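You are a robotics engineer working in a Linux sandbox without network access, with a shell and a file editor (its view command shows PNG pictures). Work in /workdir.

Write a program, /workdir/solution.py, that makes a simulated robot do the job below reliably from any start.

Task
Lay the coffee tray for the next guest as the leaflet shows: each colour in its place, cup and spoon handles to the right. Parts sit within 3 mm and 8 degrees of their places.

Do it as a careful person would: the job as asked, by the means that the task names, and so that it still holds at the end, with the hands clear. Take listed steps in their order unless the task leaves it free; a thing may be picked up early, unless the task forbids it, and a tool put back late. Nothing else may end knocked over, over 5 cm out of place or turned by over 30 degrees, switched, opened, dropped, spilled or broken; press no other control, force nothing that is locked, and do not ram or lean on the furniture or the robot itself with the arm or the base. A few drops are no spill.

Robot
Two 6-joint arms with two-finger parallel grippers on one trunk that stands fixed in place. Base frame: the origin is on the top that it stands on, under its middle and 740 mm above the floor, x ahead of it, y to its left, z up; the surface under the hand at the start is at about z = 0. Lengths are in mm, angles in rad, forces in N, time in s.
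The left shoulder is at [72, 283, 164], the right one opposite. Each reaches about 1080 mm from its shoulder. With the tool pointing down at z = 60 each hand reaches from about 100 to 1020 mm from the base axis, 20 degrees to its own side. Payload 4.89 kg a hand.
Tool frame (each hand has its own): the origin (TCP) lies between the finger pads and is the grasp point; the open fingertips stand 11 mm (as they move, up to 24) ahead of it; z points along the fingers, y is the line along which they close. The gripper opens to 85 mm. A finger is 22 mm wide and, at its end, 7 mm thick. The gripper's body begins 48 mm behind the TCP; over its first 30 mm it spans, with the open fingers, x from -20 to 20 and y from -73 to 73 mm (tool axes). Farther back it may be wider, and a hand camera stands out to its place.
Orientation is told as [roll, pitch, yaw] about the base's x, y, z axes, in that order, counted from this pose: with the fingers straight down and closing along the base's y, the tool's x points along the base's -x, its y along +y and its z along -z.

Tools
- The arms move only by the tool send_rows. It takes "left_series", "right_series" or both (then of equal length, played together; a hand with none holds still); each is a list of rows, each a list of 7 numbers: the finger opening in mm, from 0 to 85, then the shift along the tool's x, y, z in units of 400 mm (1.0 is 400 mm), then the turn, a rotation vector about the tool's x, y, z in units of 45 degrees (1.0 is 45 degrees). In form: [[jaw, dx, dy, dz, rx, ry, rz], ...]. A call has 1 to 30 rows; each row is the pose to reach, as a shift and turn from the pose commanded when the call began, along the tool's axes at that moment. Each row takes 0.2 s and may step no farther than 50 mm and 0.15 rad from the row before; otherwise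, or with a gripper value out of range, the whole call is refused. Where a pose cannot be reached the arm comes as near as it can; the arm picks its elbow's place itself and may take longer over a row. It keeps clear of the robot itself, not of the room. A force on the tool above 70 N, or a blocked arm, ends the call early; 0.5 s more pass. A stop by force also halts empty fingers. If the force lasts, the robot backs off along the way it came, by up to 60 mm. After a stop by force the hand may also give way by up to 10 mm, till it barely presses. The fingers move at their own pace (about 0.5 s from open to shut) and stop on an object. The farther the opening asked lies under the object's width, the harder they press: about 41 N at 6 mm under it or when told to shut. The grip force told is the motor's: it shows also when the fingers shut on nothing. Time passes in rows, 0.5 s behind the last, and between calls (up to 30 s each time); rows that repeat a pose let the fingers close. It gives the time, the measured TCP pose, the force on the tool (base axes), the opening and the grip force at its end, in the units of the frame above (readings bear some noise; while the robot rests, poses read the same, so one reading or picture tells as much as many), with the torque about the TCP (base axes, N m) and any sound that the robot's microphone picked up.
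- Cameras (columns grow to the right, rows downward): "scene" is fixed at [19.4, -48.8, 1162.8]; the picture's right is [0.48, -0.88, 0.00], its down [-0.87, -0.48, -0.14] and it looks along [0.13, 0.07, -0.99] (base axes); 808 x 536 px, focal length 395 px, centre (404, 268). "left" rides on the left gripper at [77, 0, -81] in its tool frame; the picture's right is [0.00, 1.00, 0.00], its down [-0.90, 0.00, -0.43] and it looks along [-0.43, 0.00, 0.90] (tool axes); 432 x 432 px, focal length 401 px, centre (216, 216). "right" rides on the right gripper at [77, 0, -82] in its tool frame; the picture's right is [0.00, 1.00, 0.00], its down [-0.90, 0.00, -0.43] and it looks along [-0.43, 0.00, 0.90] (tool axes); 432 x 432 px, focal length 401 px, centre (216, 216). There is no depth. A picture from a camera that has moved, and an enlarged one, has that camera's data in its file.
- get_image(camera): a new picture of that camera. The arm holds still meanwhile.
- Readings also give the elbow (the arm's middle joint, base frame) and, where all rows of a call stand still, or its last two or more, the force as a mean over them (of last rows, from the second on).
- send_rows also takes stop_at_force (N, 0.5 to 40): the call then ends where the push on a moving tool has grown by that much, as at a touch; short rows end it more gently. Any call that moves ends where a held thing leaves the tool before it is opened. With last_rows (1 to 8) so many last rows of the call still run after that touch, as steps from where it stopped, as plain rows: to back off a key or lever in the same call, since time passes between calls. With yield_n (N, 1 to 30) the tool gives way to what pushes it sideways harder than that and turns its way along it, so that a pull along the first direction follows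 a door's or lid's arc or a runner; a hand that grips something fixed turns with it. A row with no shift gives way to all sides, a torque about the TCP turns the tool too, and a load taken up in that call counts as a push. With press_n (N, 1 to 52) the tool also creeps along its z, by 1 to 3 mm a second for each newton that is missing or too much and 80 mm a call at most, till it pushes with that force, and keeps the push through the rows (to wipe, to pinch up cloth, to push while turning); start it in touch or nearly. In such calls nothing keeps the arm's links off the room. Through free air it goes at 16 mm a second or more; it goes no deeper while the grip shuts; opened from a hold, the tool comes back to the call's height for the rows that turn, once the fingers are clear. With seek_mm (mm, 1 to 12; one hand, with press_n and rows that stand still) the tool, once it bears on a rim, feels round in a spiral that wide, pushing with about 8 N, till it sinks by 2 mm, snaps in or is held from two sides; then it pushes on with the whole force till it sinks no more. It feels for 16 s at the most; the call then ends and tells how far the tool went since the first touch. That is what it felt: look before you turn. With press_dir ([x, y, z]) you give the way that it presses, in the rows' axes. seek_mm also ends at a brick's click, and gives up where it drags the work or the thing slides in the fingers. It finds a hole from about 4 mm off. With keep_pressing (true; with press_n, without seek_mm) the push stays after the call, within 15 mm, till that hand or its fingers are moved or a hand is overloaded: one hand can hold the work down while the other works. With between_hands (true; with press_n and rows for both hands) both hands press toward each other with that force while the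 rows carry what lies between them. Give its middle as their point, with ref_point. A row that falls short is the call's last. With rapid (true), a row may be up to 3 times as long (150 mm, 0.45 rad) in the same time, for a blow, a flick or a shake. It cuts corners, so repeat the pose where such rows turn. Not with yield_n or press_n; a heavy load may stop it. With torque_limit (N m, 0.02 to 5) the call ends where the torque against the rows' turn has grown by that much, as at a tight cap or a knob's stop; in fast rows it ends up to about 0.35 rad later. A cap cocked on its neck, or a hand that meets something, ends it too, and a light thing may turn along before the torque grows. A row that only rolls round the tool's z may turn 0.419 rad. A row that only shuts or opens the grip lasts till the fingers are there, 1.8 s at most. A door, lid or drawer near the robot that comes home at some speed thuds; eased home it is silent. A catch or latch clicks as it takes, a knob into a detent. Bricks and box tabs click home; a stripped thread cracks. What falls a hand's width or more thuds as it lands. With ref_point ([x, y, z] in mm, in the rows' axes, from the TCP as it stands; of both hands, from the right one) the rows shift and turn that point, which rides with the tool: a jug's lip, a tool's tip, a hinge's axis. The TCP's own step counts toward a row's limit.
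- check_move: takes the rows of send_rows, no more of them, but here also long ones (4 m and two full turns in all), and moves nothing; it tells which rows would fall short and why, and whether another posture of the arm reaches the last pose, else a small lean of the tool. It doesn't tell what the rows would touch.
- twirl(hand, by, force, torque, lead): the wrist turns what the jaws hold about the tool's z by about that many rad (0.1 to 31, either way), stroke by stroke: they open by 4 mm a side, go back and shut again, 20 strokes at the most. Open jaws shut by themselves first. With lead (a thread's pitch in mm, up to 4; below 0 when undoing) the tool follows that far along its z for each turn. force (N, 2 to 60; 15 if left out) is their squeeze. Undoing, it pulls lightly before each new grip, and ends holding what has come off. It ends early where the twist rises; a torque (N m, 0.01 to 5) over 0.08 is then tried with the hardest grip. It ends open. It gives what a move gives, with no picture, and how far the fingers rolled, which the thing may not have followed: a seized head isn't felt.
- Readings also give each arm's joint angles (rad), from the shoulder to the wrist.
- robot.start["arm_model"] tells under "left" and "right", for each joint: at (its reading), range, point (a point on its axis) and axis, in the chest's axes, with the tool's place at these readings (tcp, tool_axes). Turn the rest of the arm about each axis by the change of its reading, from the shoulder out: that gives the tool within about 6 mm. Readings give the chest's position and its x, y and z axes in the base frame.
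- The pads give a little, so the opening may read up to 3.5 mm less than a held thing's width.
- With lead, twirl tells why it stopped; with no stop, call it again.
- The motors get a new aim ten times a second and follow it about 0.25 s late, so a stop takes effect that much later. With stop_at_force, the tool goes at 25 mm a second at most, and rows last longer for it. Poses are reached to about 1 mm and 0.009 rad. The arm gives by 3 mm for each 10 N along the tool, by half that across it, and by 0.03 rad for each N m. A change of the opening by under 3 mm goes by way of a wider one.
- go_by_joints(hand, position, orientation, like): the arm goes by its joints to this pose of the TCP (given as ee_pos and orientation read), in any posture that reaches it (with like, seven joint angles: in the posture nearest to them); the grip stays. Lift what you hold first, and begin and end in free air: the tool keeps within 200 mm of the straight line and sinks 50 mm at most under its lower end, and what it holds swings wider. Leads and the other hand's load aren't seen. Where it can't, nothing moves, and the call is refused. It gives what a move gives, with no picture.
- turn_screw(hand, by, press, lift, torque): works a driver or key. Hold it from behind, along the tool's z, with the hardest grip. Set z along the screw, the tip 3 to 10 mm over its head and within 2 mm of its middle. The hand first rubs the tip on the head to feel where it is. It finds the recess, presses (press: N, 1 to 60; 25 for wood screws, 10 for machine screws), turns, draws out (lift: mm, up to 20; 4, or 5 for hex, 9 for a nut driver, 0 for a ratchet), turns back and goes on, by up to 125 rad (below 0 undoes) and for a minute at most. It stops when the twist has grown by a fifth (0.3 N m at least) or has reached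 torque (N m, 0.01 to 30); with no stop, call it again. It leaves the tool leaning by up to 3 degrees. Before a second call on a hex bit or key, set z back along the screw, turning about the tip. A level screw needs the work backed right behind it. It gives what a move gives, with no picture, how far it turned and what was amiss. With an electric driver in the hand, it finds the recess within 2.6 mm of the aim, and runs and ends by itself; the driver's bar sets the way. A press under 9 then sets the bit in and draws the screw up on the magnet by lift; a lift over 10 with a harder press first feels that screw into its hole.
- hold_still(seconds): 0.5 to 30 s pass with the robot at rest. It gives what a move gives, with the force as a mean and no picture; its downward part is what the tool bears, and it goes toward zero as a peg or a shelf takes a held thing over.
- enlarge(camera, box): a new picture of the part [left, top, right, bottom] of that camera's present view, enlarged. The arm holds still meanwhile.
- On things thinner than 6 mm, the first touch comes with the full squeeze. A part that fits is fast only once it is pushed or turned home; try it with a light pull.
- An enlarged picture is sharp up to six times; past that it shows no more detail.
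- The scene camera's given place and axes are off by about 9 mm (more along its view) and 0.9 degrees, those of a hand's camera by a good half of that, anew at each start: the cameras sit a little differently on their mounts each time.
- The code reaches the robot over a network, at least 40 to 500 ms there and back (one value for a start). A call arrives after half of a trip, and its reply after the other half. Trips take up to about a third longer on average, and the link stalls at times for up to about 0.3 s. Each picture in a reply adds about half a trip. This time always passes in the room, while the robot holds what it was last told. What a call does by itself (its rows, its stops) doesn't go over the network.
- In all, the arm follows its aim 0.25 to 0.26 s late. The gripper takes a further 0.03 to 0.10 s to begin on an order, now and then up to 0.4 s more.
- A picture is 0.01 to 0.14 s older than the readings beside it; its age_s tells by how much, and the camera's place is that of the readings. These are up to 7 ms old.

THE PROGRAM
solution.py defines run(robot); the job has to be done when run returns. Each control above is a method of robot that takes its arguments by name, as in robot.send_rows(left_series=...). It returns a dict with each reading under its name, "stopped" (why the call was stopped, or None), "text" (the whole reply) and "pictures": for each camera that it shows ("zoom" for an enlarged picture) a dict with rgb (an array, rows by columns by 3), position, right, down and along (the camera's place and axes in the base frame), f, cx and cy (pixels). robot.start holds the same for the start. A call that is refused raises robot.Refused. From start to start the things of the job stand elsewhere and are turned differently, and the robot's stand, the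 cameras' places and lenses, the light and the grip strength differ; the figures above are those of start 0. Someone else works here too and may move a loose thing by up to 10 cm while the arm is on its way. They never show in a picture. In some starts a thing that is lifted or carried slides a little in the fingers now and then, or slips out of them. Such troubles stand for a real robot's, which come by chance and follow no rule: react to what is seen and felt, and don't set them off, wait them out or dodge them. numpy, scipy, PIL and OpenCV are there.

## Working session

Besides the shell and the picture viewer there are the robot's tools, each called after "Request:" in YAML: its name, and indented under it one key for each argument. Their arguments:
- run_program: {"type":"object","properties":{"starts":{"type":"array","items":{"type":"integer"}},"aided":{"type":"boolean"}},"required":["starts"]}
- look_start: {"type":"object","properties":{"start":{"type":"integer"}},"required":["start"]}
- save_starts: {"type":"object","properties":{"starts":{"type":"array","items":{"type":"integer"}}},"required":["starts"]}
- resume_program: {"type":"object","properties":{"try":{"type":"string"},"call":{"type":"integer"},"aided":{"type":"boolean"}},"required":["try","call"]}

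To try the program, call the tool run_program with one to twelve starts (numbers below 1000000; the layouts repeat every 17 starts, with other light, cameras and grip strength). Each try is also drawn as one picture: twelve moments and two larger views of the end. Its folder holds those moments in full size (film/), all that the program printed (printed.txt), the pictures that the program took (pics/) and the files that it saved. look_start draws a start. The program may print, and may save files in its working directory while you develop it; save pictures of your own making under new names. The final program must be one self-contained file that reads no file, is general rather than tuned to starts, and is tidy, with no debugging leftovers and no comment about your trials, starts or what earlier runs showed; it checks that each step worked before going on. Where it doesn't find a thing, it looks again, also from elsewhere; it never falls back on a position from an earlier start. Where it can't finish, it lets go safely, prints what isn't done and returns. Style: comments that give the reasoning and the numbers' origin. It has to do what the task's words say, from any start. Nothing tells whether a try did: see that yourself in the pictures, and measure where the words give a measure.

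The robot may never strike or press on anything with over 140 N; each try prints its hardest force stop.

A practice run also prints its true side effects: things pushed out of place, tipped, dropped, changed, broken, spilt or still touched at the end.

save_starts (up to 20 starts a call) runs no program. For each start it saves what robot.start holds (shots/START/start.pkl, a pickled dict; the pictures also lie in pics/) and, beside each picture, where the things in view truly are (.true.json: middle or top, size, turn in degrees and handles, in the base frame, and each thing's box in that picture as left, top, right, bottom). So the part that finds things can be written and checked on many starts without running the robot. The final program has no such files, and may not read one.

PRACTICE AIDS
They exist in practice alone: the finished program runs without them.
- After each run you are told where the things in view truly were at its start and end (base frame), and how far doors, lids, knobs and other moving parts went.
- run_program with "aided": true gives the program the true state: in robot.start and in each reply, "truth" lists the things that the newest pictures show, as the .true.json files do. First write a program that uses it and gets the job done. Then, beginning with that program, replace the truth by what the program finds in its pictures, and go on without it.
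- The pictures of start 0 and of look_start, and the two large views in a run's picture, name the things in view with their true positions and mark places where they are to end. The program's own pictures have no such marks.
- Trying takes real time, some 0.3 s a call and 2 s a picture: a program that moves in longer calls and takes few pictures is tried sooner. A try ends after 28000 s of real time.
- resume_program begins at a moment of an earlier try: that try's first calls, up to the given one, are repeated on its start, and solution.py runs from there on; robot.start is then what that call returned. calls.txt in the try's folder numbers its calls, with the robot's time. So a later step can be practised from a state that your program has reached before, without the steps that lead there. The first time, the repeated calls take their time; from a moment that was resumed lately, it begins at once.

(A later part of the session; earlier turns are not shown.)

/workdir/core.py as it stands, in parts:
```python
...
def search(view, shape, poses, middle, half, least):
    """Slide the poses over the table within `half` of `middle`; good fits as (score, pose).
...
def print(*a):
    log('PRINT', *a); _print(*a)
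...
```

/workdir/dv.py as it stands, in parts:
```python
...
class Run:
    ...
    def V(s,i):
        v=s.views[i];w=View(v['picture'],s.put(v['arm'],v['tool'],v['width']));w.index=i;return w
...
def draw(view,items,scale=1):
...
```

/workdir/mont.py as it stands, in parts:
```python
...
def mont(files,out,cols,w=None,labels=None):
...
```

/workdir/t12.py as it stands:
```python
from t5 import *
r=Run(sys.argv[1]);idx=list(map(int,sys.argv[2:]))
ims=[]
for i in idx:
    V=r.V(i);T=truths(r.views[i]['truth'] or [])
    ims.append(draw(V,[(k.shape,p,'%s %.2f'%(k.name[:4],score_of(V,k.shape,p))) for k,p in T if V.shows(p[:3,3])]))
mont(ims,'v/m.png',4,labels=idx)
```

```bash
cd /workdir; grep -v "in hand\|  tray \|  over\|  down\|zoom\|check \|checkpoint\|stray\|  held\|  grip\|  seen\|MISHAP the held" runs/022_start5/dev.txt | cut -c1-135 | grep -v "^     *[a-zA-Z~]" | awk '$1+0>0' | head -130
```

```text
 319.6 MISHAP the right hand fell short of its goal
 321.8 plan right True 1.3 [90. -0.  0.]
 323.2   close 0 0.97 0.83 [ 332.34 -290.2     5.  ] [-0.18 -0.35] -90.0 TRUE-est [0.7 0.2 0.1] yaw 0.0 tilt 0
 334.1 FORCED DROP [ 402.5 -232.5  127.1] 0.3
 334.1 MISHAP! the held thing left the tool
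 339.6    lead 1 0.69 [ 354.59 -267.32   41.9 ] 0
 372.9    examined 2 3 0.89 [ 355.75 -266.68   19.  ] [-90.  -0.   0.] TRUE-est [ 0.3 -0.3  1.1] yaw -0.3 tilt 0
 387.5 plan right True 3.1 [-90.  -0.   0.]
 389.1   close 4 0.96 0.85 [ 355.87 -267.19   19.  ] [ 0.12 -0.51] -89.9 TRUE-est [0.1 0.2 1.1] yaw -0.1 tilt 0
 429.8    call 209 SAYS ['the right tool went since the first touch: [1.9, -0.7, -0.1]']
 429.8   seek [ 1.   -2.32 -0.54] None
 435.4 TRAY MOVED [-0.96 -1.85] -0.56
 435.4   laid tea packet 3 6 0.87 0.8 [0.21 0.74] 0.0 TRUE-est [0.4 0.  0.1] yaw -0.4 tilt 0
 435.4 == capsule 1
 442.1 plan right True 0.0 [30. -0.  0.]
 444.9   close 7 0.8 0.74 [ 417.69 -211.93    0.  ] [-0.28 -0.19] -89.9 TRUE-est [ 0.3 -0.1  0.7] yaw  tilt 0
 474.9   laid capsule 1 9 0.95 0.89 [0.27 1.09] -0.0 TRUE-est [ 0.7 -0.1  0.2] yaw  tilt 0
 474.9 == capsule 2
 480.1 plan right True 0.0 [75. -0.  0.]
 483.0   close 10 0.0 0.0 [137.74 -90.06   0.  ] [0. 0.] -89.9 TRUE-est [ 16.3 -65.9   0.7] yaw  tilt 0
 483.0 MISHAP! it is not where it was seen
 488.8 MISHAP it is not where it was seen
 496.3 plan right True 0.6 [15. -0.  0.]
 499.1   close 12 0.78 0.73 [207.27 -88.13   0.  ] [0.2  0.36] -90.5 TRUE-est [0.7 0.1 0.7] yaw  tilt 0
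 524.8   laid capsule 2 14 0.94 0.91 [ 0.19 -0.08] -0.0 TRUE-est [0.3 0.1 0.2] yaw  tilt 0
 524.8 == capsule 3
 530.1 plan right True 0.1 [75. -0.  0.]
 533.0   close 15 0.9 0.8 [ 153.86 -156.12    0.  ] [ 0.83 -0.12] -89.9 TRUE-est [0.1 0.1 0.7] yaw  tilt 0
 555.3 FORCED DROP [320.7  74.2  76.7] 20.3
 555.3 MISHAP! the held thing left the tool
 561.0    lead 16 0.62 [264.33  74.81  23.3 ] 0
 580.2    examined 17 18 0.74 [265.13  73.73  18.  ] [ 0. -0.  0.] TRUE-est [0.9 0.3 1.7] yaw  tilt 0
 588.3 plan right True 0.1 [60. -0.  0.]
 590.6   close 19 0.85 0.76 [265.2   74.18  18.  ] [0.07 0.45] 0.4 TRUE-est [ 0.8 -0.2  1.7] yaw  tilt 0
 612.5   laid capsule 3 21 0.96 0.91 [ 0.34 -0.69] -0.0 TRUE-est [0.7 0.7 0.2] yaw  tilt 0
 612.5 == capsule 4
 617.6 plan right True 7.1 [75. 30.  0.]
 620.4   close 22 0.91 0.76 [ 136.72 -306.41    0.  ] [ 0.09 -0.4 ] -89.9 TRUE-est [ 0.3 -0.6  0.7] yaw  tilt 0
 646.0    call 318 send_rows STOPPED stopped in row 3 (right hand): it sank and bears again, or is held from two sides; the commanded p
 646.0    call 318 SAYS ['the right tool went since the first touch: [0.4, -0.2, -9.8]']
 646.0   seek [-0.42  0.04 -0.99] stopped in row 3 (right hand): it sank and bears again, or is held from two sides; the commanded pose
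 651.3   laid capsule 4 24 0.9 0.75 [-0.76 -0.4 ] -0.0 TRUE-est [ 0.3 -0.6  0.2] yaw  tilt 0
 651.3 == milk pot 1
 656.5 plan right True 1.8 [45.  8.  0.]
 659.4   close 25 0.7 0.46 [ 194.49 -254.95    0.  ] [-0.38 -1.03] -89.9 TRUE-est [ 0.5  1.  -0.3] yaw  tilt 0
 683.6   laid milk pot 1 27 0.99 0.98 [-0.14 -0.08] -0.0 TRUE-est [ 0.5 -0.  -0.8] yaw  tilt 0
 683.6 == milk pot 2
 689.1 plan right True 1.4 [ 0. -0.  0.]
 691.9   close 28 0.83 0.41 [ 412.44 -413.46    0.  ] [-0.53  0.07] -89.9 TRUE-est [ 1.6 -0.5 -0.3] yaw  tilt 0
 705.1 FORCED DROP [ 350.4 -100.5   93.4] 30.0
 705.1 MISHAP! the held thing left the tool
 710.8    lead 29 0.93 [ 348.88 -164.81   14.3 ] 0
 732.2    examined 30 31 0.93 [ 349.02 -164.6     0.  ] [-0. -0.  0.] TRUE-est [ 1.  -0.4 -0.3] yaw  tilt 0
 739.1 plan right True 7.7 [90. -0.  0.]
 741.9   close 32 0.86 0.72 [ 349.32 -164.5     0.  ] [0.29 0.1 ] -0.3 TRUE-est [ 0.7 -0.5 -0.3] yaw  tilt 0
 764.3   laid milk pot 2 34 0.99 0.98 [ 0.04 -0.65] -0.0 TRUE-est [ 0.9 -0.5 -0.8] yaw  tilt 0
 764.3 == sugar pot
 779.1 plan left True 0.1 [-75.  -0.   0.]
 781.3   close 35 0.83 0.77 [146.4  148.48   0.  ] [0.23 0.19] -89.9 TRUE-est [0.6 0.5 0.2] yaw  tilt 0
 795.4 FORCED DROP [379.  -63.8 106.6] 41.9
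 795.4 MISHAP! the held thing left the tool
 800.8    lead 36 0.63 [315.31  16.57  34.  ] 90
 827.8    examined 37 38 0.69 [304.2   29.24  43.  ] [-40.  90.   0.] TRUE-est [ 0.1 -0.2  1. ] yaw  tilt 90
 841.6 plan left True 16.3 [148. -29. -17.]
 842.9   close 39 0.57 0.39 [303.28  30.57  43.  ] [-0.92  1.33] -40.7 TRUE-est [ 1.2 -1.4  1. ] yaw  tilt 90
 876.8   laid sugar pot 41 0.7 0.38 [-1.1   0.06] -0.0 TRUE-est [ 0.3 -0.4 -0.3] yaw  tilt 180
 876.8 == lid
 881.9 plan left True 0.1 [-15.  -0.   0.]
 884.9   close 42 0.7 0.64 [512.91 273.53   0.  ] [0.9  0.11] -89.9 TRUE-est [-0.9  0.5  0.7] yaw  tilt 0
 898.1    call 438 SAYS ['heard: thud']
 899.5 FORCED DROP [435.3 -68.9 193.3] 8.5
 899.5 MISHAP! the held thing left the tool
 905.2    lead 43 0.46 [487.19 -30.77  22.61] 138
 925.6    examined 44 45 0.57 [495.01 -28.46  13.03] [ -0. -18.  12.] TRUE-est [  4.    2.3 -10.4] yaw  tilt 157
 931.8 plan left True 2.6 [  1. -10.  12.]
 934.2   close 46 0.55 0.34 [495.65 -28.8   13.03] [ 0.64 -0.34] -3.4 TRUE-est [  3.5   2.4 -10.4] yaw  tilt 157
 941.1 MISHAP! the grip missed
 947.3 MISHAP the grip missed
1067.4    lead 63 0.34 [484.41 -15.4   22.61] 138
1086.6    examined 64 65 0.68 [489.52 -21.17  24.58] [-117.   17. -160.] TRUE-est [-0.2 -0.1  2.4] yaw  tilt 155
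1102.7 MISHAP neither hand can grip it
1230.2    lead 83 0.22 [478.57  28.55  22.61] 138
1249.7    examined 84 85 0.07 [481.27  38.96  41.54] [-169.   42.  180.] TRUE-est [  5.  -60.7 -16.6] yaw  tilt 155
1249.7    lead 83 0.33 [484.15 -25.87  22.61] 138
1259.8    examined 86 87 0.65 [495.44 -19.66  12.17] [  3. -27.   3.] TRUE-est [ 5.5  0.6 -9.1] yaw  tilt 155
1578.9 plan right True 7.9 [4. 3. 3.]
1581.3   close 109 0.57 0.45 [495.91 -19.62  12.17] [0.47 0.04] 1.7 TRUE-est [ 5.   0.5 -9.1] yaw  tilt 155
1585.1 MISHAP! the fingers touched something
1588.5 MISHAP the fingers touched something
1588.5 MISHAP it was not found
1588.5 == cup 1
1600.6 plan left True 2.4 [71. -0.  0.]
1602.4   close 110 0.72 0.67 [371.73 460.09   0.  ] [0.47 0.54] -109.4 TRUE-est [-1.1 -0.4  0.1] yaw 1.4 tilt 0
1615.9 FORCED DROP [295.2 167.7 103.4] 46.8
1615.9 MISHAP! the held thing left the tool
1621.5    lead 111 0.37 [217.89  27.25  31.18] 90
1666.6    examined 112 113 0.13 [183.41   7.65  37.29] [-77.  38. -77.] TRUE-est [ 79.2 240.8  11.4] yaw -24.1 tilt 55
1666.6    lead 111 0.33 [284.21 252.06  31.18] 90
1708.0    examined 114 115 0.68 [292.13 227.22  20.85] [99. 54.  8.] TRUE-est [  1.6 -13.2  17.8] yaw 159.6 tilt 55
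1734.5 plan left True 6.7 [96. 32.  6.]
1735.9   close 116 0.7 0.68 [292.59 227.15  20.85] [ 0.46 -0.08] 99.7 TRUE-est [  1.3 -13.1  17.8] yaw 159.3 tilt 55
1768.5   laid cup 1 118 0.94 0.87 [0.08 0.32] 167.9 TRUE-est [ 1.6  0.2 -0.4] yaw -0.4 tilt 0
1771.4   laid cup 1 119 0.86 0.82 [0.04 0.63] 167.6 TRUE-est [ 1.6 -0.1 -0.4] yaw -0.1 tilt 0
1774.3    lead 120 0.9 [294.7  179.32  36.85] 0
1811.9    examined 121 122 0.78 [293.9  169.22   9.5 ] [78. -0.  0.] TRUE-est [ 1.7 -0.2 -0.4] yaw -0.5 tilt 0
1811.9 MISHAP it does not sit in its place
1839.8 plan left True 2.1 [78. -0.  0.]
1841.2   close 123 0.84 0.83 [294.31 168.72   9.5 ] [ 0.41 -0.5 ] 77.5 TRUE-est [ 1.3  0.3 -0.4] yaw -0.5 tilt 0
1870.4   laid cup 1 125 0.94 0.89 [-0.7  -0.17] -0.4 TRUE-est [-0.1 -0.3 -0.4] yaw -0.1 tilt 0
1870.4 == cup 2
1876.3 plan left True 1.5 [-97.  -0.   0.]
1878.2   close 126 0.74 0.72 [434.5  349.38   0.  ] [0.25 0.87] -97.0 TRUE-est [-0.2 -0.3  0.1] yaw 2.0 tilt 0
1902.2 FORCED DROP [276.8  88.4 119.4] 46.9
1902.2 MISHAP! the held thing left the tool
1907.8    lead 127 0.48 [181.62 114.34  32.95] 90
1945.8    examined 128 129 0.61 [202.17 125.87  26.19] [-86.  35.  89.] TRUE-est [ 0.8  0.1 -0.2] yaw 0.8 tilt 89
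1973.5 plan left True 13.8 [-152.   56.   27.]
1975.4   close 130 0.62 0.61 [202.04 126.37  26.19] [-0.13  0.5 ] -85.4 TRUE-est [ 0.9 -0.2 -0.2] yaw 0.4 tilt 89
2017.0   laid cup 2 132 0.93 0.78 [-0.1  0.2] 4.1 TRUE-est [-0.8 -0.8 -0.4] yaw -0.6 tilt 0
2017.0 == spoon 1
2021.1 plan left True 4.2 [-90.  15.   0.]
2024.5   close 133 0.85 0.83 [257.   311.87  13.  ] [-0.21  0.23] -89.7 TRUE-est [-0.   1.  -0.5] yaw -0.3 tilt 0
2037.5 FORCED DROP [180.7  16.3  94.2] 0.0
2037.5 MISHAP! the held thing left the tool
2043.1    lead 134 0.51 [168.3  169.91  11.5 ] 0
2071.4    examined 136 137 0.32 [175.24 172.48   0.  ] [98. -0.  0.] TRUE-est [  9.7 -76.3  -0.5] yaw 178.1 tilt 2
2071.4    lead 134 0.49 [185.03  94.9   11.5 ] 0
2082.4    examined 138 139 0.63 [185.5   94.98   0.  ] [-84.  -0.   0.] TRUE-est [-0.5  0.9 -0.5] yaw 0.3 tilt 2
2092.6 plan left True 21.9 [-84.  -0.   0.]
2096.5   close 140 0.75 0.68 [185.2   95.64   0.  ] [-0.3   0.66] -83.7 TRUE-est [-0.2  0.2 -0.5] yaw -0.3 tilt 2
```

```bash
cd /workdir && grep -v "in hand\|  tray \|  over\|  down\|zoom\|check \|checkpoint\|  grip\|  seen\|MISHAP the held" runs/022_start5/dev.txt | cut -c1-135 | grep -v "^     *[a-zA-Z~]" | awk '$1+0>2096' | head -32; python3 t12.py runs/022_start5 37 38 40 41 44 45 64 65
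```

```text
2096.5   close 140 0.75 0.68 [185.2   95.64   0.  ] [-0.3   0.66] -83.7 TRUE-est [-0.2  0.2 -0.5] yaw -0.3 tilt 2
2107.3   held 141 0.85 [ 0.02 -0.01  0.84] [-0. -0.  0.] 8.2 TRUE-est [-0.4  0.3  0.1] yaw 0.2 tilt 2
2119.4   laid spoon 1 142 0.89 0.54 [-0.19 -0.26] -0.4 TRUE-est [ 0.5  0.1 -1. ] yaw -0.1 tilt 0
2119.4 == spoon 2
2124.1 plan left True 3.6 [-92.  -0.   0.]
2127.3   close 143 0.0 0.0 [291.42 311.58  13.  ] [0. 0.] -92.3 TRUE-est [ 1.6 51.3 -5.5] yaw 1.3 tilt 10
2127.3 MISHAP! it is not where it was seen
2133.7    lead 144 0.61 [292.1  362.84  11.5 ] 0
2162.2      stray ['0.65 t0 z0', '0.64 t38 z1', '0.64 t5 z-5', '0.62 t14 z2']
2162.2    examined 146 147 0.46 [292.32 360.96   0.  ] [-92.  -0.   0.] TRUE-est [0.7 1.9 7.5] yaw 0.9 tilt 10
2162.2    lead 144 0.51 [292.1 334.   11.5] 0
2180.5      stray ['0.59 t13 z3', '0.57 t0 z0', '0.56 t17 z3', '0.55 t9 z5']
2180.5    examined 148 149 0.55 [292.08 362.88   7.94] [-91. -11.  -7.] TRUE-est [ 0.6 -0.5 -0.3] yaw 0.1 tilt 10
2180.5    lead 144 0.46 [372.71 231.39  11.5 ] 0
2198.4      stray ['0.27 t0 z13', '0.24 t31 z-5', '0.23 t27 z15', '0.23 t37 z-16']
2198.4    examined 150 151 0.19 [380.81 222.83  13.  ] [-0. -0.  0.] TRUE-est [-87.7 140.2  -5.5] yaw -90.5 tilt 10
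2198.4    lead 144 0.45 [346.82 231.39  11.5 ] 0
2210.1      stray ['0.36 t53 z20', '0.31 t52 z13', '0.27 t51 z-10', '0.27 t54 z-19']
2210.1    examined 152 153 0.29 [373.   224.22  25.21] [-180.   -1.  -53.] TRUE-est [-80.2 140.8 -16.7] yaw 88.7 tilt 10
2210.1 MISHAP it is not where it was seen
2217.9 plan left True 3.8 [-91. -11.  -7.]
2221.1   close 154 0.91 0.47 [291.82 361.71   7.94] [-0.26 -1.17] -91.6 TRUE-est [ 0.8  0.7 -0.3] yaw 0.6 tilt 10
2236.9 FORCED DROP [268.8 -76.4  74.9] 0.0
2236.9 MISHAP! the held thing left the tool
2242.5    lead 155 0.6 [240.95  57.03  11.5 ] 0
2276.0      stray ['0.34 t26 z7', '0.32 t27 z5', '0.29 t0 z13', '0.29 t26 z-17']
2276.0    examined 156 157 0.24 [264.13  47.3   15.67] [75.  7. 25.] TRUE-est [-13.2 -75.2   6.1] yaw -171.0 tilt 31
2276.0    lead 155 0.58 [251.19 -27.85  11.5 ] 0
2286.6      stray ['0.55 t26 z19', '0.48 t35 z-12', '0.44 t25 z-18', '0.42 t26 z-6']
2286.6    examined 158 159 0.38 [251.68 -27.76  22.12] [-97.  -4. -26.] TRUE-est [-0.8 -0.4 -0.3] yaw 0.6 tilt 31
2286.6    lead 155 0.55 [ 338.64 -147.67   11.5 ] 0
2297.6      stray ['0.37 t55 z-7', '0.32 t47 z-10', '0.28 t61 z-17', '0.27 t43 z-12']
```

View /workdir/v/m.png

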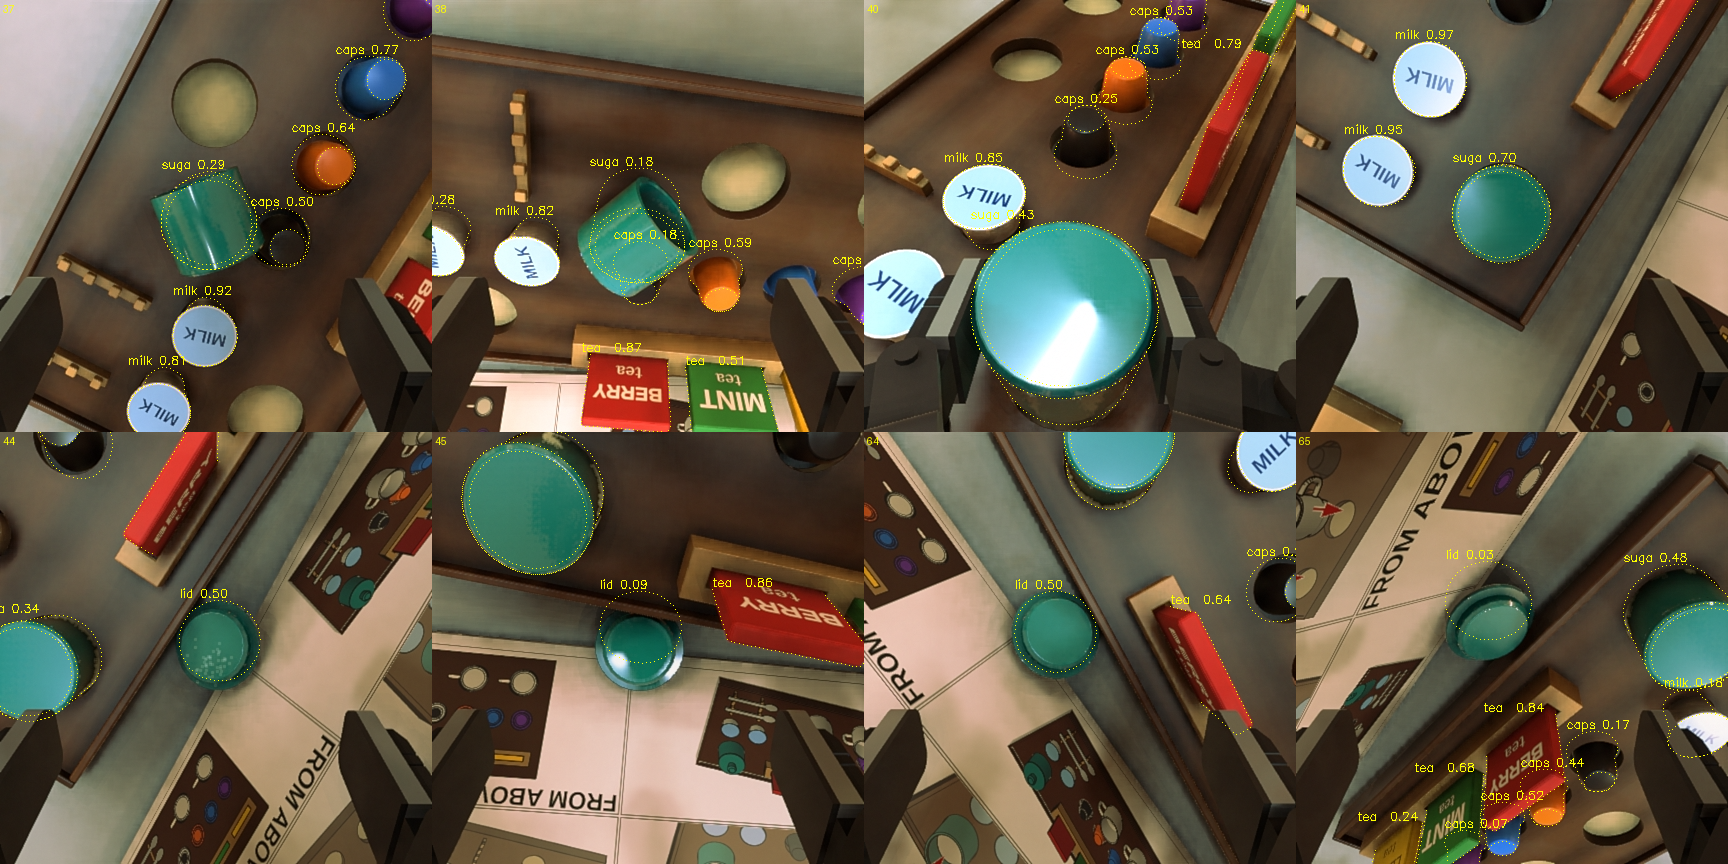

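```bash
cd /workdir && cat > t44.py <<'E'
import re,sys
for d in ('017_start9','020_start3','022_start5'):
    L=open('runs/%s/dev.txt'%d).read().split('\n');cur=''
    for i,l in enumerate(L):
        if '== ' in l: cur=l
        if 'examined' in l and 'spoon' in cur:
            s=re.search(r"\['([\d.]+) t(\d+) z(-?\d+)",L[i-1]);q=l.split()[4]
            e=[float(x) for x in re.search(r'TRUE-est \[([^]]*)\]',l).group(1).split()] if 'TRUE' in l else [99]
            ok=max(map(abs,e))<10
            if ok or float(s.group(1))>0.36: print(d,'TRUE ' if ok else 'false',s.groups(),q,l.split()[2:4],e if ok else '')
E
python3 t44.py | sort -k2,2 -k3,3; grep -A6 "== sugar pot" runs/019_start9/dev.txt | grep "held\|close" | cut -c1-40;  python3 - <<'E'
from t5 import *
ims=[]
for d,i in (('019_start9',None),('022_start5',35),('022_start5',38),('020_start3',89),('020_start3',105),('022_start5',158),('022_start5',159)):
    r=Run('runs/'+d)
    if i is None:
        l=[l for l in open('runs/'+d+'/dev.txt') if 'laid sugar' in l][0];i=int(l.split()[4]);ims.append(draw(r.V(i-1),[]))
    ims.append(draw(r.V(i),[]))
mont(ims,'v/m.png',4)
E
```

```text
017_start9 TRUE  ('0.51', '46', '11') 0.24 ['132', '133'] [0.2, 0.7, 1.2]
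022_start5 TRUE  ('0.55', '26', '19') 0.38 ['158', '159'] [-0.8, -0.4, -0.3]
022_start5 TRUE  ('0.59', '13', '3') 0.55 ['148', '149'] [0.6, -0.5, -0.3]
022_start5 TRUE  ('0.65', '0', '0') 0.46 ['146', '147'] [0.7, 1.9, 7.5]
022_start5 TRUE  ('0.68', '0', '0') 0.63 ['138', '139'] [-0.5, 0.9, -0.5]
020_start3 TRUE  ('0.72', '0', '18') 0.5 ['230', '231'] [0.2, -0.2, 3.5]
020_start3 TRUE  ('0.74', '0', '0') 0.42 ['217', '218'] [0.1, 0.6, -0.5]
017_start9 TRUE  ('0.81', '0', '13') 0.6 ['91', '92'] [0.2, 1.1, -0.5]
017_start9 TRUE  ('0.83', '0', '13') 0.61 ['96', '97'] [-0.1, 0.9, -0.5]
017_start9 false ('0.37', '0', '18') 0.28 ['230', '231'] 
017_start9 false ('0.37', '45', '6') 0.3 ['197', '198'] 
017_start9 false ('0.37', '59', '-14') 0.25 ['153', '154'] 
022_start5 false ('0.37', '55', '-7') 0.31 ['160', '161'] 
017_start9 false ('0.38', '0', '18') 0.3 ['149', '150'] 
017_start9 false ('0.39', '0', '18') 0.27 ['228', '229'] 
020_start3 false ('0.39', '58', '-6') 0.34 ['301', '302'] 
017_start9 false ('0.41', '0', '0') 0.31 ['226', '227'] 
020_start3 false ('0.41', '0', '0') 0.27 ['223', '224'] 
020_start3 false ('0.41', '0', '0') 0.31 ['352', '353'] 
020_start3 false ('0.45', '54', '23') 0.37 ['290', '291'] 
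020_start3 false ('0.46', '24', '-8') 0.27 ['279', '280'] 
020_start3 false ('0.46', '55', '-6') 0.36 ['348', '349'] 
017_start9 false ('0.49', '60', '8') 0.35 ['233', '234'] 
020_start3 false ('0.56', '66', '21') 0.55 ['339', '340'] 
 369.5   close 54 0.87 0.7 [  69.29 -228
 386.3   held 55 0.75 [-0.37  0.3  -0.18
```

View /workdir/v/m.png

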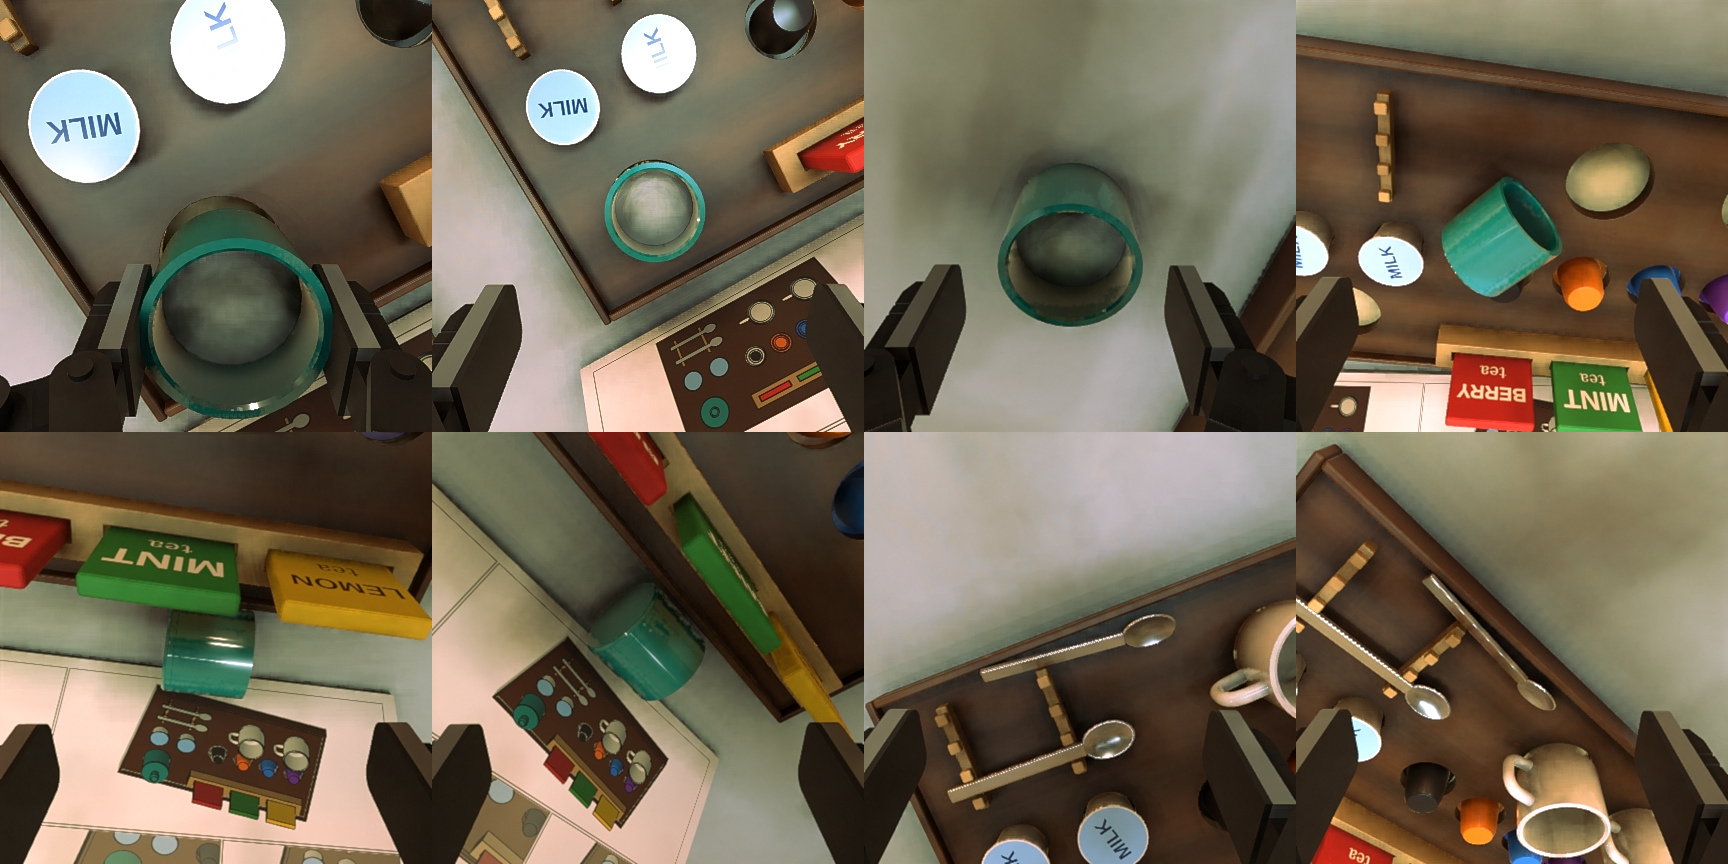

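```bash
cd /workdir && ls && cat build.sh && wc -l src/*.py && cat src/a_head.py src/b_things.py
```

```text
a.out
b.out
ba.npy
ba.py
build.sh
ck.py
core.py
dv.py
e1.py
e2.py
e3.py
e4.py
ed.py
feat.pkl
leaf.py
mont.py
o1.txt
o2.txt
pics
prof.py
prof2.py
runs
shots
slips.py
sm.py
solution.py
src
src_old
src_v2
start0
t1.py
t10.py
t11.py
t12.py
t13.py
t14.py
t15.py
t16.py
t17.py
t18.py
t19.py
t2.py
t20.py
t21.py
t22.py
t23.py
t24.py
t25.py
t26.py
t27.py
t28.py
t29.py
t3.py
t30.py
t31.py
t32.py
t33.py
t34.py
t4.py
t40.py
t41.py
t42.py
t43.py
t44.py
t5.out
t5.py
t6.py
t7.py
t8.py
t9.py
tints.pkl
v
vis.py
x2.py
x3.py
x4.py
xlib.py
cd /workdir
cat src/a_head.py src/b_things.py src/c_vision.py src/d_arm.py src/e_job.py src/z_dev.py > core.py
cp core.py solution.py
python3 -c "import core"
if [ -n "$1" ]; then python3 -c "
import pickle,base64
L=pickle.load(open('$1/log.pkl','rb'))
open('solution.py','a').write('_RESUME=(%d,%r)\\n'%($2,base64.b64encode(L['states'][$2])))"; fi
   132 src/a_head.py
   171 src/b_things.py
   472 src/c_vision.py
   384 src/d_arm.py
   800 src/e_job.py
   123 src/e_job0.py
    98 src/z_dev.py
  2180 total
"""Lay the coffee tray as its leaflet shows.

The hand cameras do all the measuring. The program
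  1. finds the tray and, on its pattern of seats, calibrates each hand camera's mount,
  2. reads from the leaflet's "FROM ABOVE" panel which colour goes where,
  3. surveys the table for the parts,
  4. lays them in the leaflet's order: a close look, the grip, a look at how the part sits in
     the fingers, a guarded descent, and a look at the result,
  5. checks the whole tray once more and moves the hands clear.

Lengths are in mm, angles in rad, and poses are 4 x 4 matrices in the base frame.
"""
import itertools
from contextlib import suppress
from dataclasses import dataclass, field
from functools import cache

import cv2
import numpy as np
from scipy import ndimage
from scipy.optimize import linear_sum_assignment
from scipy.spatial.transform import Rotation

inv = np.linalg.inv
norm = np.linalg.norm


class Mishap(Exception):
    """A step did not go as planned; the caller may look again and retry."""


class NotFound(Mishap):
    """All the looking that could be done has been done."""


# A picture that cannot be measured is a reason to try again, too.
TROUBLES = (Mishap, ValueError, cv2.error)


# ---------------------------------------------------------------------------------- geometry

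def frame(position=(0, 0, 0), yaw=0.0, pitch=0.0, roll=0.0):
    (cr, cp, cy), (sr, sp, sy) = np.cos([roll, pitch, yaw]), np.sin([roll, pitch, yaw])
    return np.array([[cy * cp, cy * sp * sr - sy * cr, cy * sp * cr + sy * sr, position[0]],
                     [sy * cp, sy * sp * sr + cy * cr, sy * sp * cr - cy * sr, position[1]],
                     [-sp, cp * sr, cp * cr, position[2]],
                     [0, 0, 0, 1]])


# The tool's axes when its orientation reads [0, 0, 0].
FINGERS_DOWN = np.diag([-1.0, 1.0, -1.0, 1.0])


def tool_frame(position, yaw=0.0, pitch=0.0, roll=0.0):
    return frame(position, yaw, pitch, roll) @ FINGERS_DOWN


def angles(pose):
    """Yaw, pitch and roll, as frame() takes them."""
    return np.array([np.arctan2(pose[1, 0], pose[0, 0]), np.arcsin(np.clip(-pose[2, 0], -1, 1)),
                     np.arctan2(pose[2, 1], pose[2, 2])])


def rotvec(pose):
    return Rotation.from_matrix(pose[:3, :3]).as_rotvec()


def apply(pose, points):
    return np.asarray(points, float) @ pose[:3, :3].T + pose[:3, 3]


def shifted(pose, shift):
    return frame(shift) @ pose


def above(pose, height):
    return shifted(pose, (0, 0, height))


def between(start, end, share):
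    pose = shifted(start, share * (end[:3, 3] - start[:3, 3]))
    pose[:3, :3] = start[:3, :3] @ Rotation.from_rotvec(share * rotvec(inv(start) @ end)).as_matrix()
    return pose


def distance(first, second):
    """How far poses differ; a turn counts as it moves a point 100 mm out."""
    return norm((first - second) * (70.7, 70.7, 70.7, 1), axis=(-2, -1))


def tilt_of(pose):
    return np.arccos(np.clip(pose[2, 2], -1, 1))


def upright(pose):
    return tilt_of(pose) < 0.3


def unit(vectors):
    return vectors / np.maximum(norm(vectors, axis=-1, keepdims=True), 1e-9)


def ring(radius, z, centre=(0, 0), count=48):
    turn = np.arange(count) * 2 * np.pi / count
    return np.c_[centre[0] + radius * np.cos(turn), centre[1] + radius * np.sin(turn),
                 np.full(count, float(z))]


def lathe(*profile):
    return np.vstack([ring(radius, z) for radius, z in profile])


def oblong(half_x, half_y, z, centre=(0, 0)):
    return np.array([[centre[0] + sx * half_x, centre[1] + sy * half_y, z]
                     for sx, sy in ((1, 1), (-1, 1), (-1, -1), (1, -1))], float)


def block(half_x, half_y, bottom, top, centre=(0, 0)):
    return np.vstack([oblong(half_x, half_y, z, centre) for z in (bottom, top)])


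def rounded(half_x, half_y, top, radius):
    """A block whose edges are rounded."""
    corners = block(half_x - radius, half_y - radius, radius, top - radius)
    ways = unit(np.array(list(itertools.product((0, 1), repeat=3))[1:], float))
    return np.vstack([corner + radius * ways * np.sign(corner - (0, 0, top / 2)) for corner in corners])


def grid(xs, ys, z=0.0):
    return np.array([[x, y, z] for x in xs for y in ys], float)


# ------------------------------------------------------------------- the things and their sizes
# Sizes were triangulated from calibrated close-ups of the things themselves.

@dataclass(eq=False)
class Shape:
    """What a camera sees of a thing, in its own frame (origin under its middle, z up)."""
    hulls: list                                 # convex pieces; their union gives the silhouette
    faces: list = field(default_factory=list)   # outlines on its upper side
    holes: list = field(default_factory=list)   # the same, with the thing outside them
    pale: bool = False      # the faces are known to be paler than all around them
    sunk: dict = field(default_factory=dict)    # standing at one height, it is hidden up to another


# The tray's frame: origin on the table under its middle, x away from the guest, y to the left.
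TRAY_HALF = (115.0, 185.0)
TRAY_TOP, SEAT_FLOOR, TRAY_RIM, HOLDER_TOP, RAIL_TOP, PEG_TOP = 18.0, 9.5, 24.0, 36.5, 26.5, 32.1
SLOTS = [(82.0, y) for y in (128.0, 56.0, -16.0)]
SLOT_HALF, HOLDER_HALF = (5.25, 29.1), (13.0, 112.0)
CAPSULE_SEATS = [(12.0, y) for y in (140.0, 88.0, 36.0, -16.0)]
MILK_SEATS = [(-3.0, -85.0), (-3.0, -140.0)]
POT_SEAT = (66.0, -125.0)
CUP_SEATS = [(-62.0, 130.0), (-62.0, 35.0)]
SPOON_LANES = [(-52.2, -107.4), (-85.2, -107.4)]
RAILS, RAIL_HALF = [(-68.7, -89.0), (-68.7, -146.0)], (30.3, 2.8)
PEGS = [(x + side * 8.3, y) for x, _ in SPOON_LANES for _, y in RAILS for side in (-1, 1)]
RECESSES = ([(seat, 19.1) for seat in CAPSULE_SEATS] + [(seat, 15.3) for seat in MILK_SEATS]
            + [(seat, 24.8) for seat in CUP_SEATS] + [(POT_SEAT, 25.7)])
TRAY = Shape([], [ring(radius, (TRAY_TOP + SEAT_FLOOR) / 2, seat) for seat, radius in RECESSES]
             + [oblong(*SLOT_HALF, HOLDER_TOP, slot) for slot in SLOTS]
             + [oblong(*RAIL_HALF, RAIL_TOP, rail) for rail in RAILS]
             + [oblong(*HOLDER_HALF, HOLDER_TOP, SLOTS[1]), oblong(*TRAY_HALF, TRAY_RIM)])
TRAY_BLOCKS = ([block(*TRAY_HALF, 0, TRAY_TOP), block(*HOLDER_HALF, 0, HOLDER_TOP, SLOTS[1])]
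               + [block(*RAIL_HALF, 0, PEG_TOP, rail) for rail in RAILS]
               + [block(2, TRAY_HALF[1], 0, TRAY_RIM, (s * (TRAY_HALF[0] - 2), 0)) for s in (-1, 1)]
               + [block(TRAY_HALF[0], 2, 0, TRAY_RIM, (0, s * (TRAY_HALF[1] - 2))) for s in (-1, 1)])

# The leaflet's frame: origin under the middle of its lower edge, axes as the tray's. It is an A3
# sheet that leans back on a stand, and its panel shows the tray at a scale of 0.3.
SHEET_HALF, SHEET_TOP, SHEET_LEAN, STAND_DEPTH = 210.0, 265.0, np.radians(60), 193.0
PANEL = frame(pitch=-SHEET_LEAN) @ frame((49.0, -100.8, 0)) @ np.diag([0.3, 0.3, 0.3, 1])
LEAFLET = Shape([], [apply(PANEL, outline) for outline in
                     [oblong(*TRAY_HALF, 0), oblong(*HOLDER_HALF, 0, SLOTS[1]),
                      ring(25.5, 0, POT_SEAT)] + [ring(18.5, 0, seat) for seat in MILK_SEATS]
                     + [ring(23.5, 0, seat) for seat in CUP_SEATS]])

# The job's stretch of table in the tray's frame. The wall is at its back, and other people's
# things stand beyond its ends.
AREA_X, AREA_Y = (-340.0, 385.0), (-540.0, 500.0)


def tip_lead(opening):
    """How far the fingertips stand ahead of the TCP: 10.7 mm open, 24.6 mm shut, on a 57 mm link."""
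    return 10.7 + 0.985 * (np.sqrt(57.15 ** 2 - (opening / 2 - 4.9) ** 2) - 43.04)


@dataclass(eq=False)
class Grip:
    pose: np.ndarray    # of the tool, in the part's frame
    width: float
    cost: float
    opening: float      # of the fingers as they come and go


def grips(width, lowest, depth, yaws=(0,), x=0.0, cost=0.0, leans=(0, 8, 15, 22, 30, 37, 45, 60, 70), play=14):
    """Grips with the tool upright, or leaning (in degrees) about the line along which it closes.

    The lower corner of the 22 mm wide fingertips stays at the height `lowest`, and the part's
    axis crosses the pads `depth` behind their tips. The fingers open `play` wider than the part.
    """
    found = []
    for yaw, lean, side in itertools.product(yaws, np.radians(leans), (1, -1)):
        if lean or side > 0:
            height = lowest + depth * np.cos(lean) + 11 * np.sin(lean)
            crossing = tool_frame((x, 0, height), yaw, side * lean)
            found.append(Grip(crossing @ frame((0, 0, depth - tip_lead(width))), width,
                              cost + 12 * lean, width + play))
    return found


def makeshift_grips(height, foot):
    """Grips that only serve to move or turn a fallen part: by its two ends, or by its foot."""
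    ends = frame((0, 0, height / 2), roll=np.pi / 2) @ tool_frame((0, 0, tip_lead(height) - 8))
    over = frame((0, 0, height), roll=np.pi)
    return [Grip(ends, height, 30, height + 10)] + [
        Grip(over @ grip.pose, foot, grip.cost, grip.opening)
        for grip in grips(foot, height - 20, 10, cost=30, leans=(45, 60))]


@dataclass(eq=False)
class Kind:
    """One kind of part. A handle, or a packet's width, lies along its x axis."""
    name: str
    shape: Shape
    patch: np.ndarray       # points that show its colour from above
    tint: tuple             # that colour, see tint(); None where the leaflet has to tell
    grips: list             # all keep the fingertips 2.5 mm or more over the tray
    floor: float = SEAT_FLOOR       # height of its underside when laid
    brim: float = TRAY_TOP          # height of the edge that it passes on its way in
    tipped: list = ()       # (pitch, roll) in degrees in which it can lie after a fall
    round: bool = True
    stand: list = ()        # blocks of the stand on which it waits

    def __post_init__(self):
        self.points = np.vstack([hull[::max(1, len(hull) // 16)] for hull in self.shape.hulls])
        self.middle = (self.points.min(0) + self.points.max(0)) / 2
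        self.core = self.middle + 0.4 * (self.points - self.middle)
        self.radius = norm(self.points - self.middle, axis=1).max()
        self.waiting = -min((points[:, 2].min() for points in self.stand), default=0.0)
        self.depth = self.brim - self.floor
        self.spins = np.array([frame(yaw=yaw) for yaw in np.arange(24 if self.round else 1) * np.pi / 12])


BOTH_WAYS = np.array([0, np.pi])
IN_RECESS = {SEAT_FLOOR: TRAY_TOP}
TEAL, WHITE = (-0.55, -0.05, -0.38), (0.08, 0.03, 0.27)

# A packet that lies flat is taken by its narrow sides, the fingertips reaching `past` its middle
# plane; the fingers open less then, as its neighbour in the holder is only 16 mm away.
PACKET = Kind("tea packet", Shape([rounded(28, 4.5, 65.8, 2)], sunk={5: 20, 19: HOLDER_TOP}),
              grid(np.arange(-24, 25, 4), (-2, 0, 2), 63), None,
              grips(9, 44, 14, BOTH_WAYS)
              + [grip for lean, past in itertools.product((45, 60, 70), (3.7, 1.5))
                 for grip in grips(56, 36, (past - 11 * np.cos(np.radians(lean))) / np.sin(np.radians(lean)),
                                   BOTH_WAYS + np.pi / 2, cost=30 - 3 * past, leans=[lean], play=8)],
              19.0, HOLDER_TOP, [(0, 90), (90, 0)], round=False, stand=[block(38, 24, -5, 14)])
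CAPSULE = Kind("capsule", Shape([lathe((18.5, 0), (18.5, 1.2)),
                                 lathe((15.3, 1.2), (12.3, 25), (10.2, 28.6))],
                                [ring(10.2, 28.6)], sunk=IN_RECESS),
               lathe((11, 8), (10, 18), (6, 27)), None,
               grips(28, 11, 8) + makeshift_grips(28.6, 37), tipped=[(104, 0), (180, 0)])
MILK = Kind("milk pot", Shape([lathe((13, 0), (15.8, 27.3)), lathe((18.8, 27.3), (18.8, 28.6))],
                              [ring(18.8, 28.6)], sunk=IN_RECESS),
            lathe((11, 28.6), (15, 28.6)), (-0.2, 0.32, 0.27),
            grips(37.6, 14, 14) + makeshift_grips(28.6, 31), tipped=[(78, 0), (180, 0)])
POT = Kind("sugar pot", Shape([lathe((25, 0), (25, 43.6))], [ring(25, 43.6)], [ring(22.2, 43.6)],
                              sunk=IN_RECESS),
           ring(23.6, 43.6), TEAL, grips(50, 16, 14) + makeshift_grips(43.6, 50),
           tipped=[(90, 0), (180, 0)])
LID = Kind("lid", Shape([lathe((21, 0), (21, 6)), lathe((25.4, 6), (25.4, 8.8)),
                         lathe((7, 8.8), (8.5, 24), (5.8, 26.7))], sunk={47.1: 53.1}),
           lathe((11, 8.8), (16, 8.8), (21, 8.8)), TEAL, grips(17, 11.5, 11),
           47.1, 53.1, [(138, 0)])
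CUP = Kind("cup", Shape([lathe((23.5, 0), (27.4, 13), (27.4, 55.7)),
                         block(11.2, 3.2, 19.3, 50.7, (38.2, 0))],
                        [ring(27.4, 55.7)], [ring(24.2, 55.7)], sunk=IN_RECESS),
           ring(25.8, 55.7), WHITE,
           [grip for askew in (0, 0.35, -0.35, 0.7, -0.7)
            for grip in grips(54.8, 28, 13, BOTH_WAYS + askew, cost=8 * abs(askew))],
           tipped=[(48, 0), (32, 90), (32, -90)], round=False)
# From afar, white china hardly stands out from the grey table but for its lit upper faces.
CUP_RIM = Shape([], CUP.shape.faces, CUP.shape.holes, pale=True)
CUP_HANDLE = Shape([], [oblong(9.5, 3.1, 47.5, (37.5, 0))], pale=True)
CUP_TOP = Shape([], CUP_RIM.faces + CUP_HANDLE.faces, CUP_RIM.holes, pale=True)
# The camera sees the spoon's bowl only with the tool turned one way, so the other way costs more.
# The shallow grips are for a spoon that lies on the table.
SPOON = Kind("spoon", Shape([block(38.8, 3.4, 0, 4.0, (13.7, 0)),
                             ring(1, 0) * (14.0, 9.6, 0) + (-38.8, 0, 5.0)]),
             grid(np.arange(-20, 50, 2), (0,), 4), (0.03, -0.01, 0.05),
             [grip for (lowest, extra), (yaw, more) in itertools.product(((-3.5, 0), (0.8, 20)),
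                                                                         ((0, 0), (np.pi, 15)))
              for grip in grips(7, lowest, 5, [yaw], x=8, cost=extra + more)],
             RAIL_TOP, PEG_TOP, round=False,
             stand=[block(45, 18, -13, -8, (10, 0))]
             + [block(3, 18, -13, 6, (x, 0)) for x in (-18, 39)])

# The leaflet's steps in their order.
STEPS = [(PACKET, SLOTS), (CAPSULE, CAPSULE_SEATS), (MILK, MILK_SEATS), (POT, [POT_SEAT]),
         (LID, [POT_SEAT]), (CUP, CUP_SEATS), (SPOON, SPOON_LANES)]
HANDLE_RIGHT = -np.pi / 2
```

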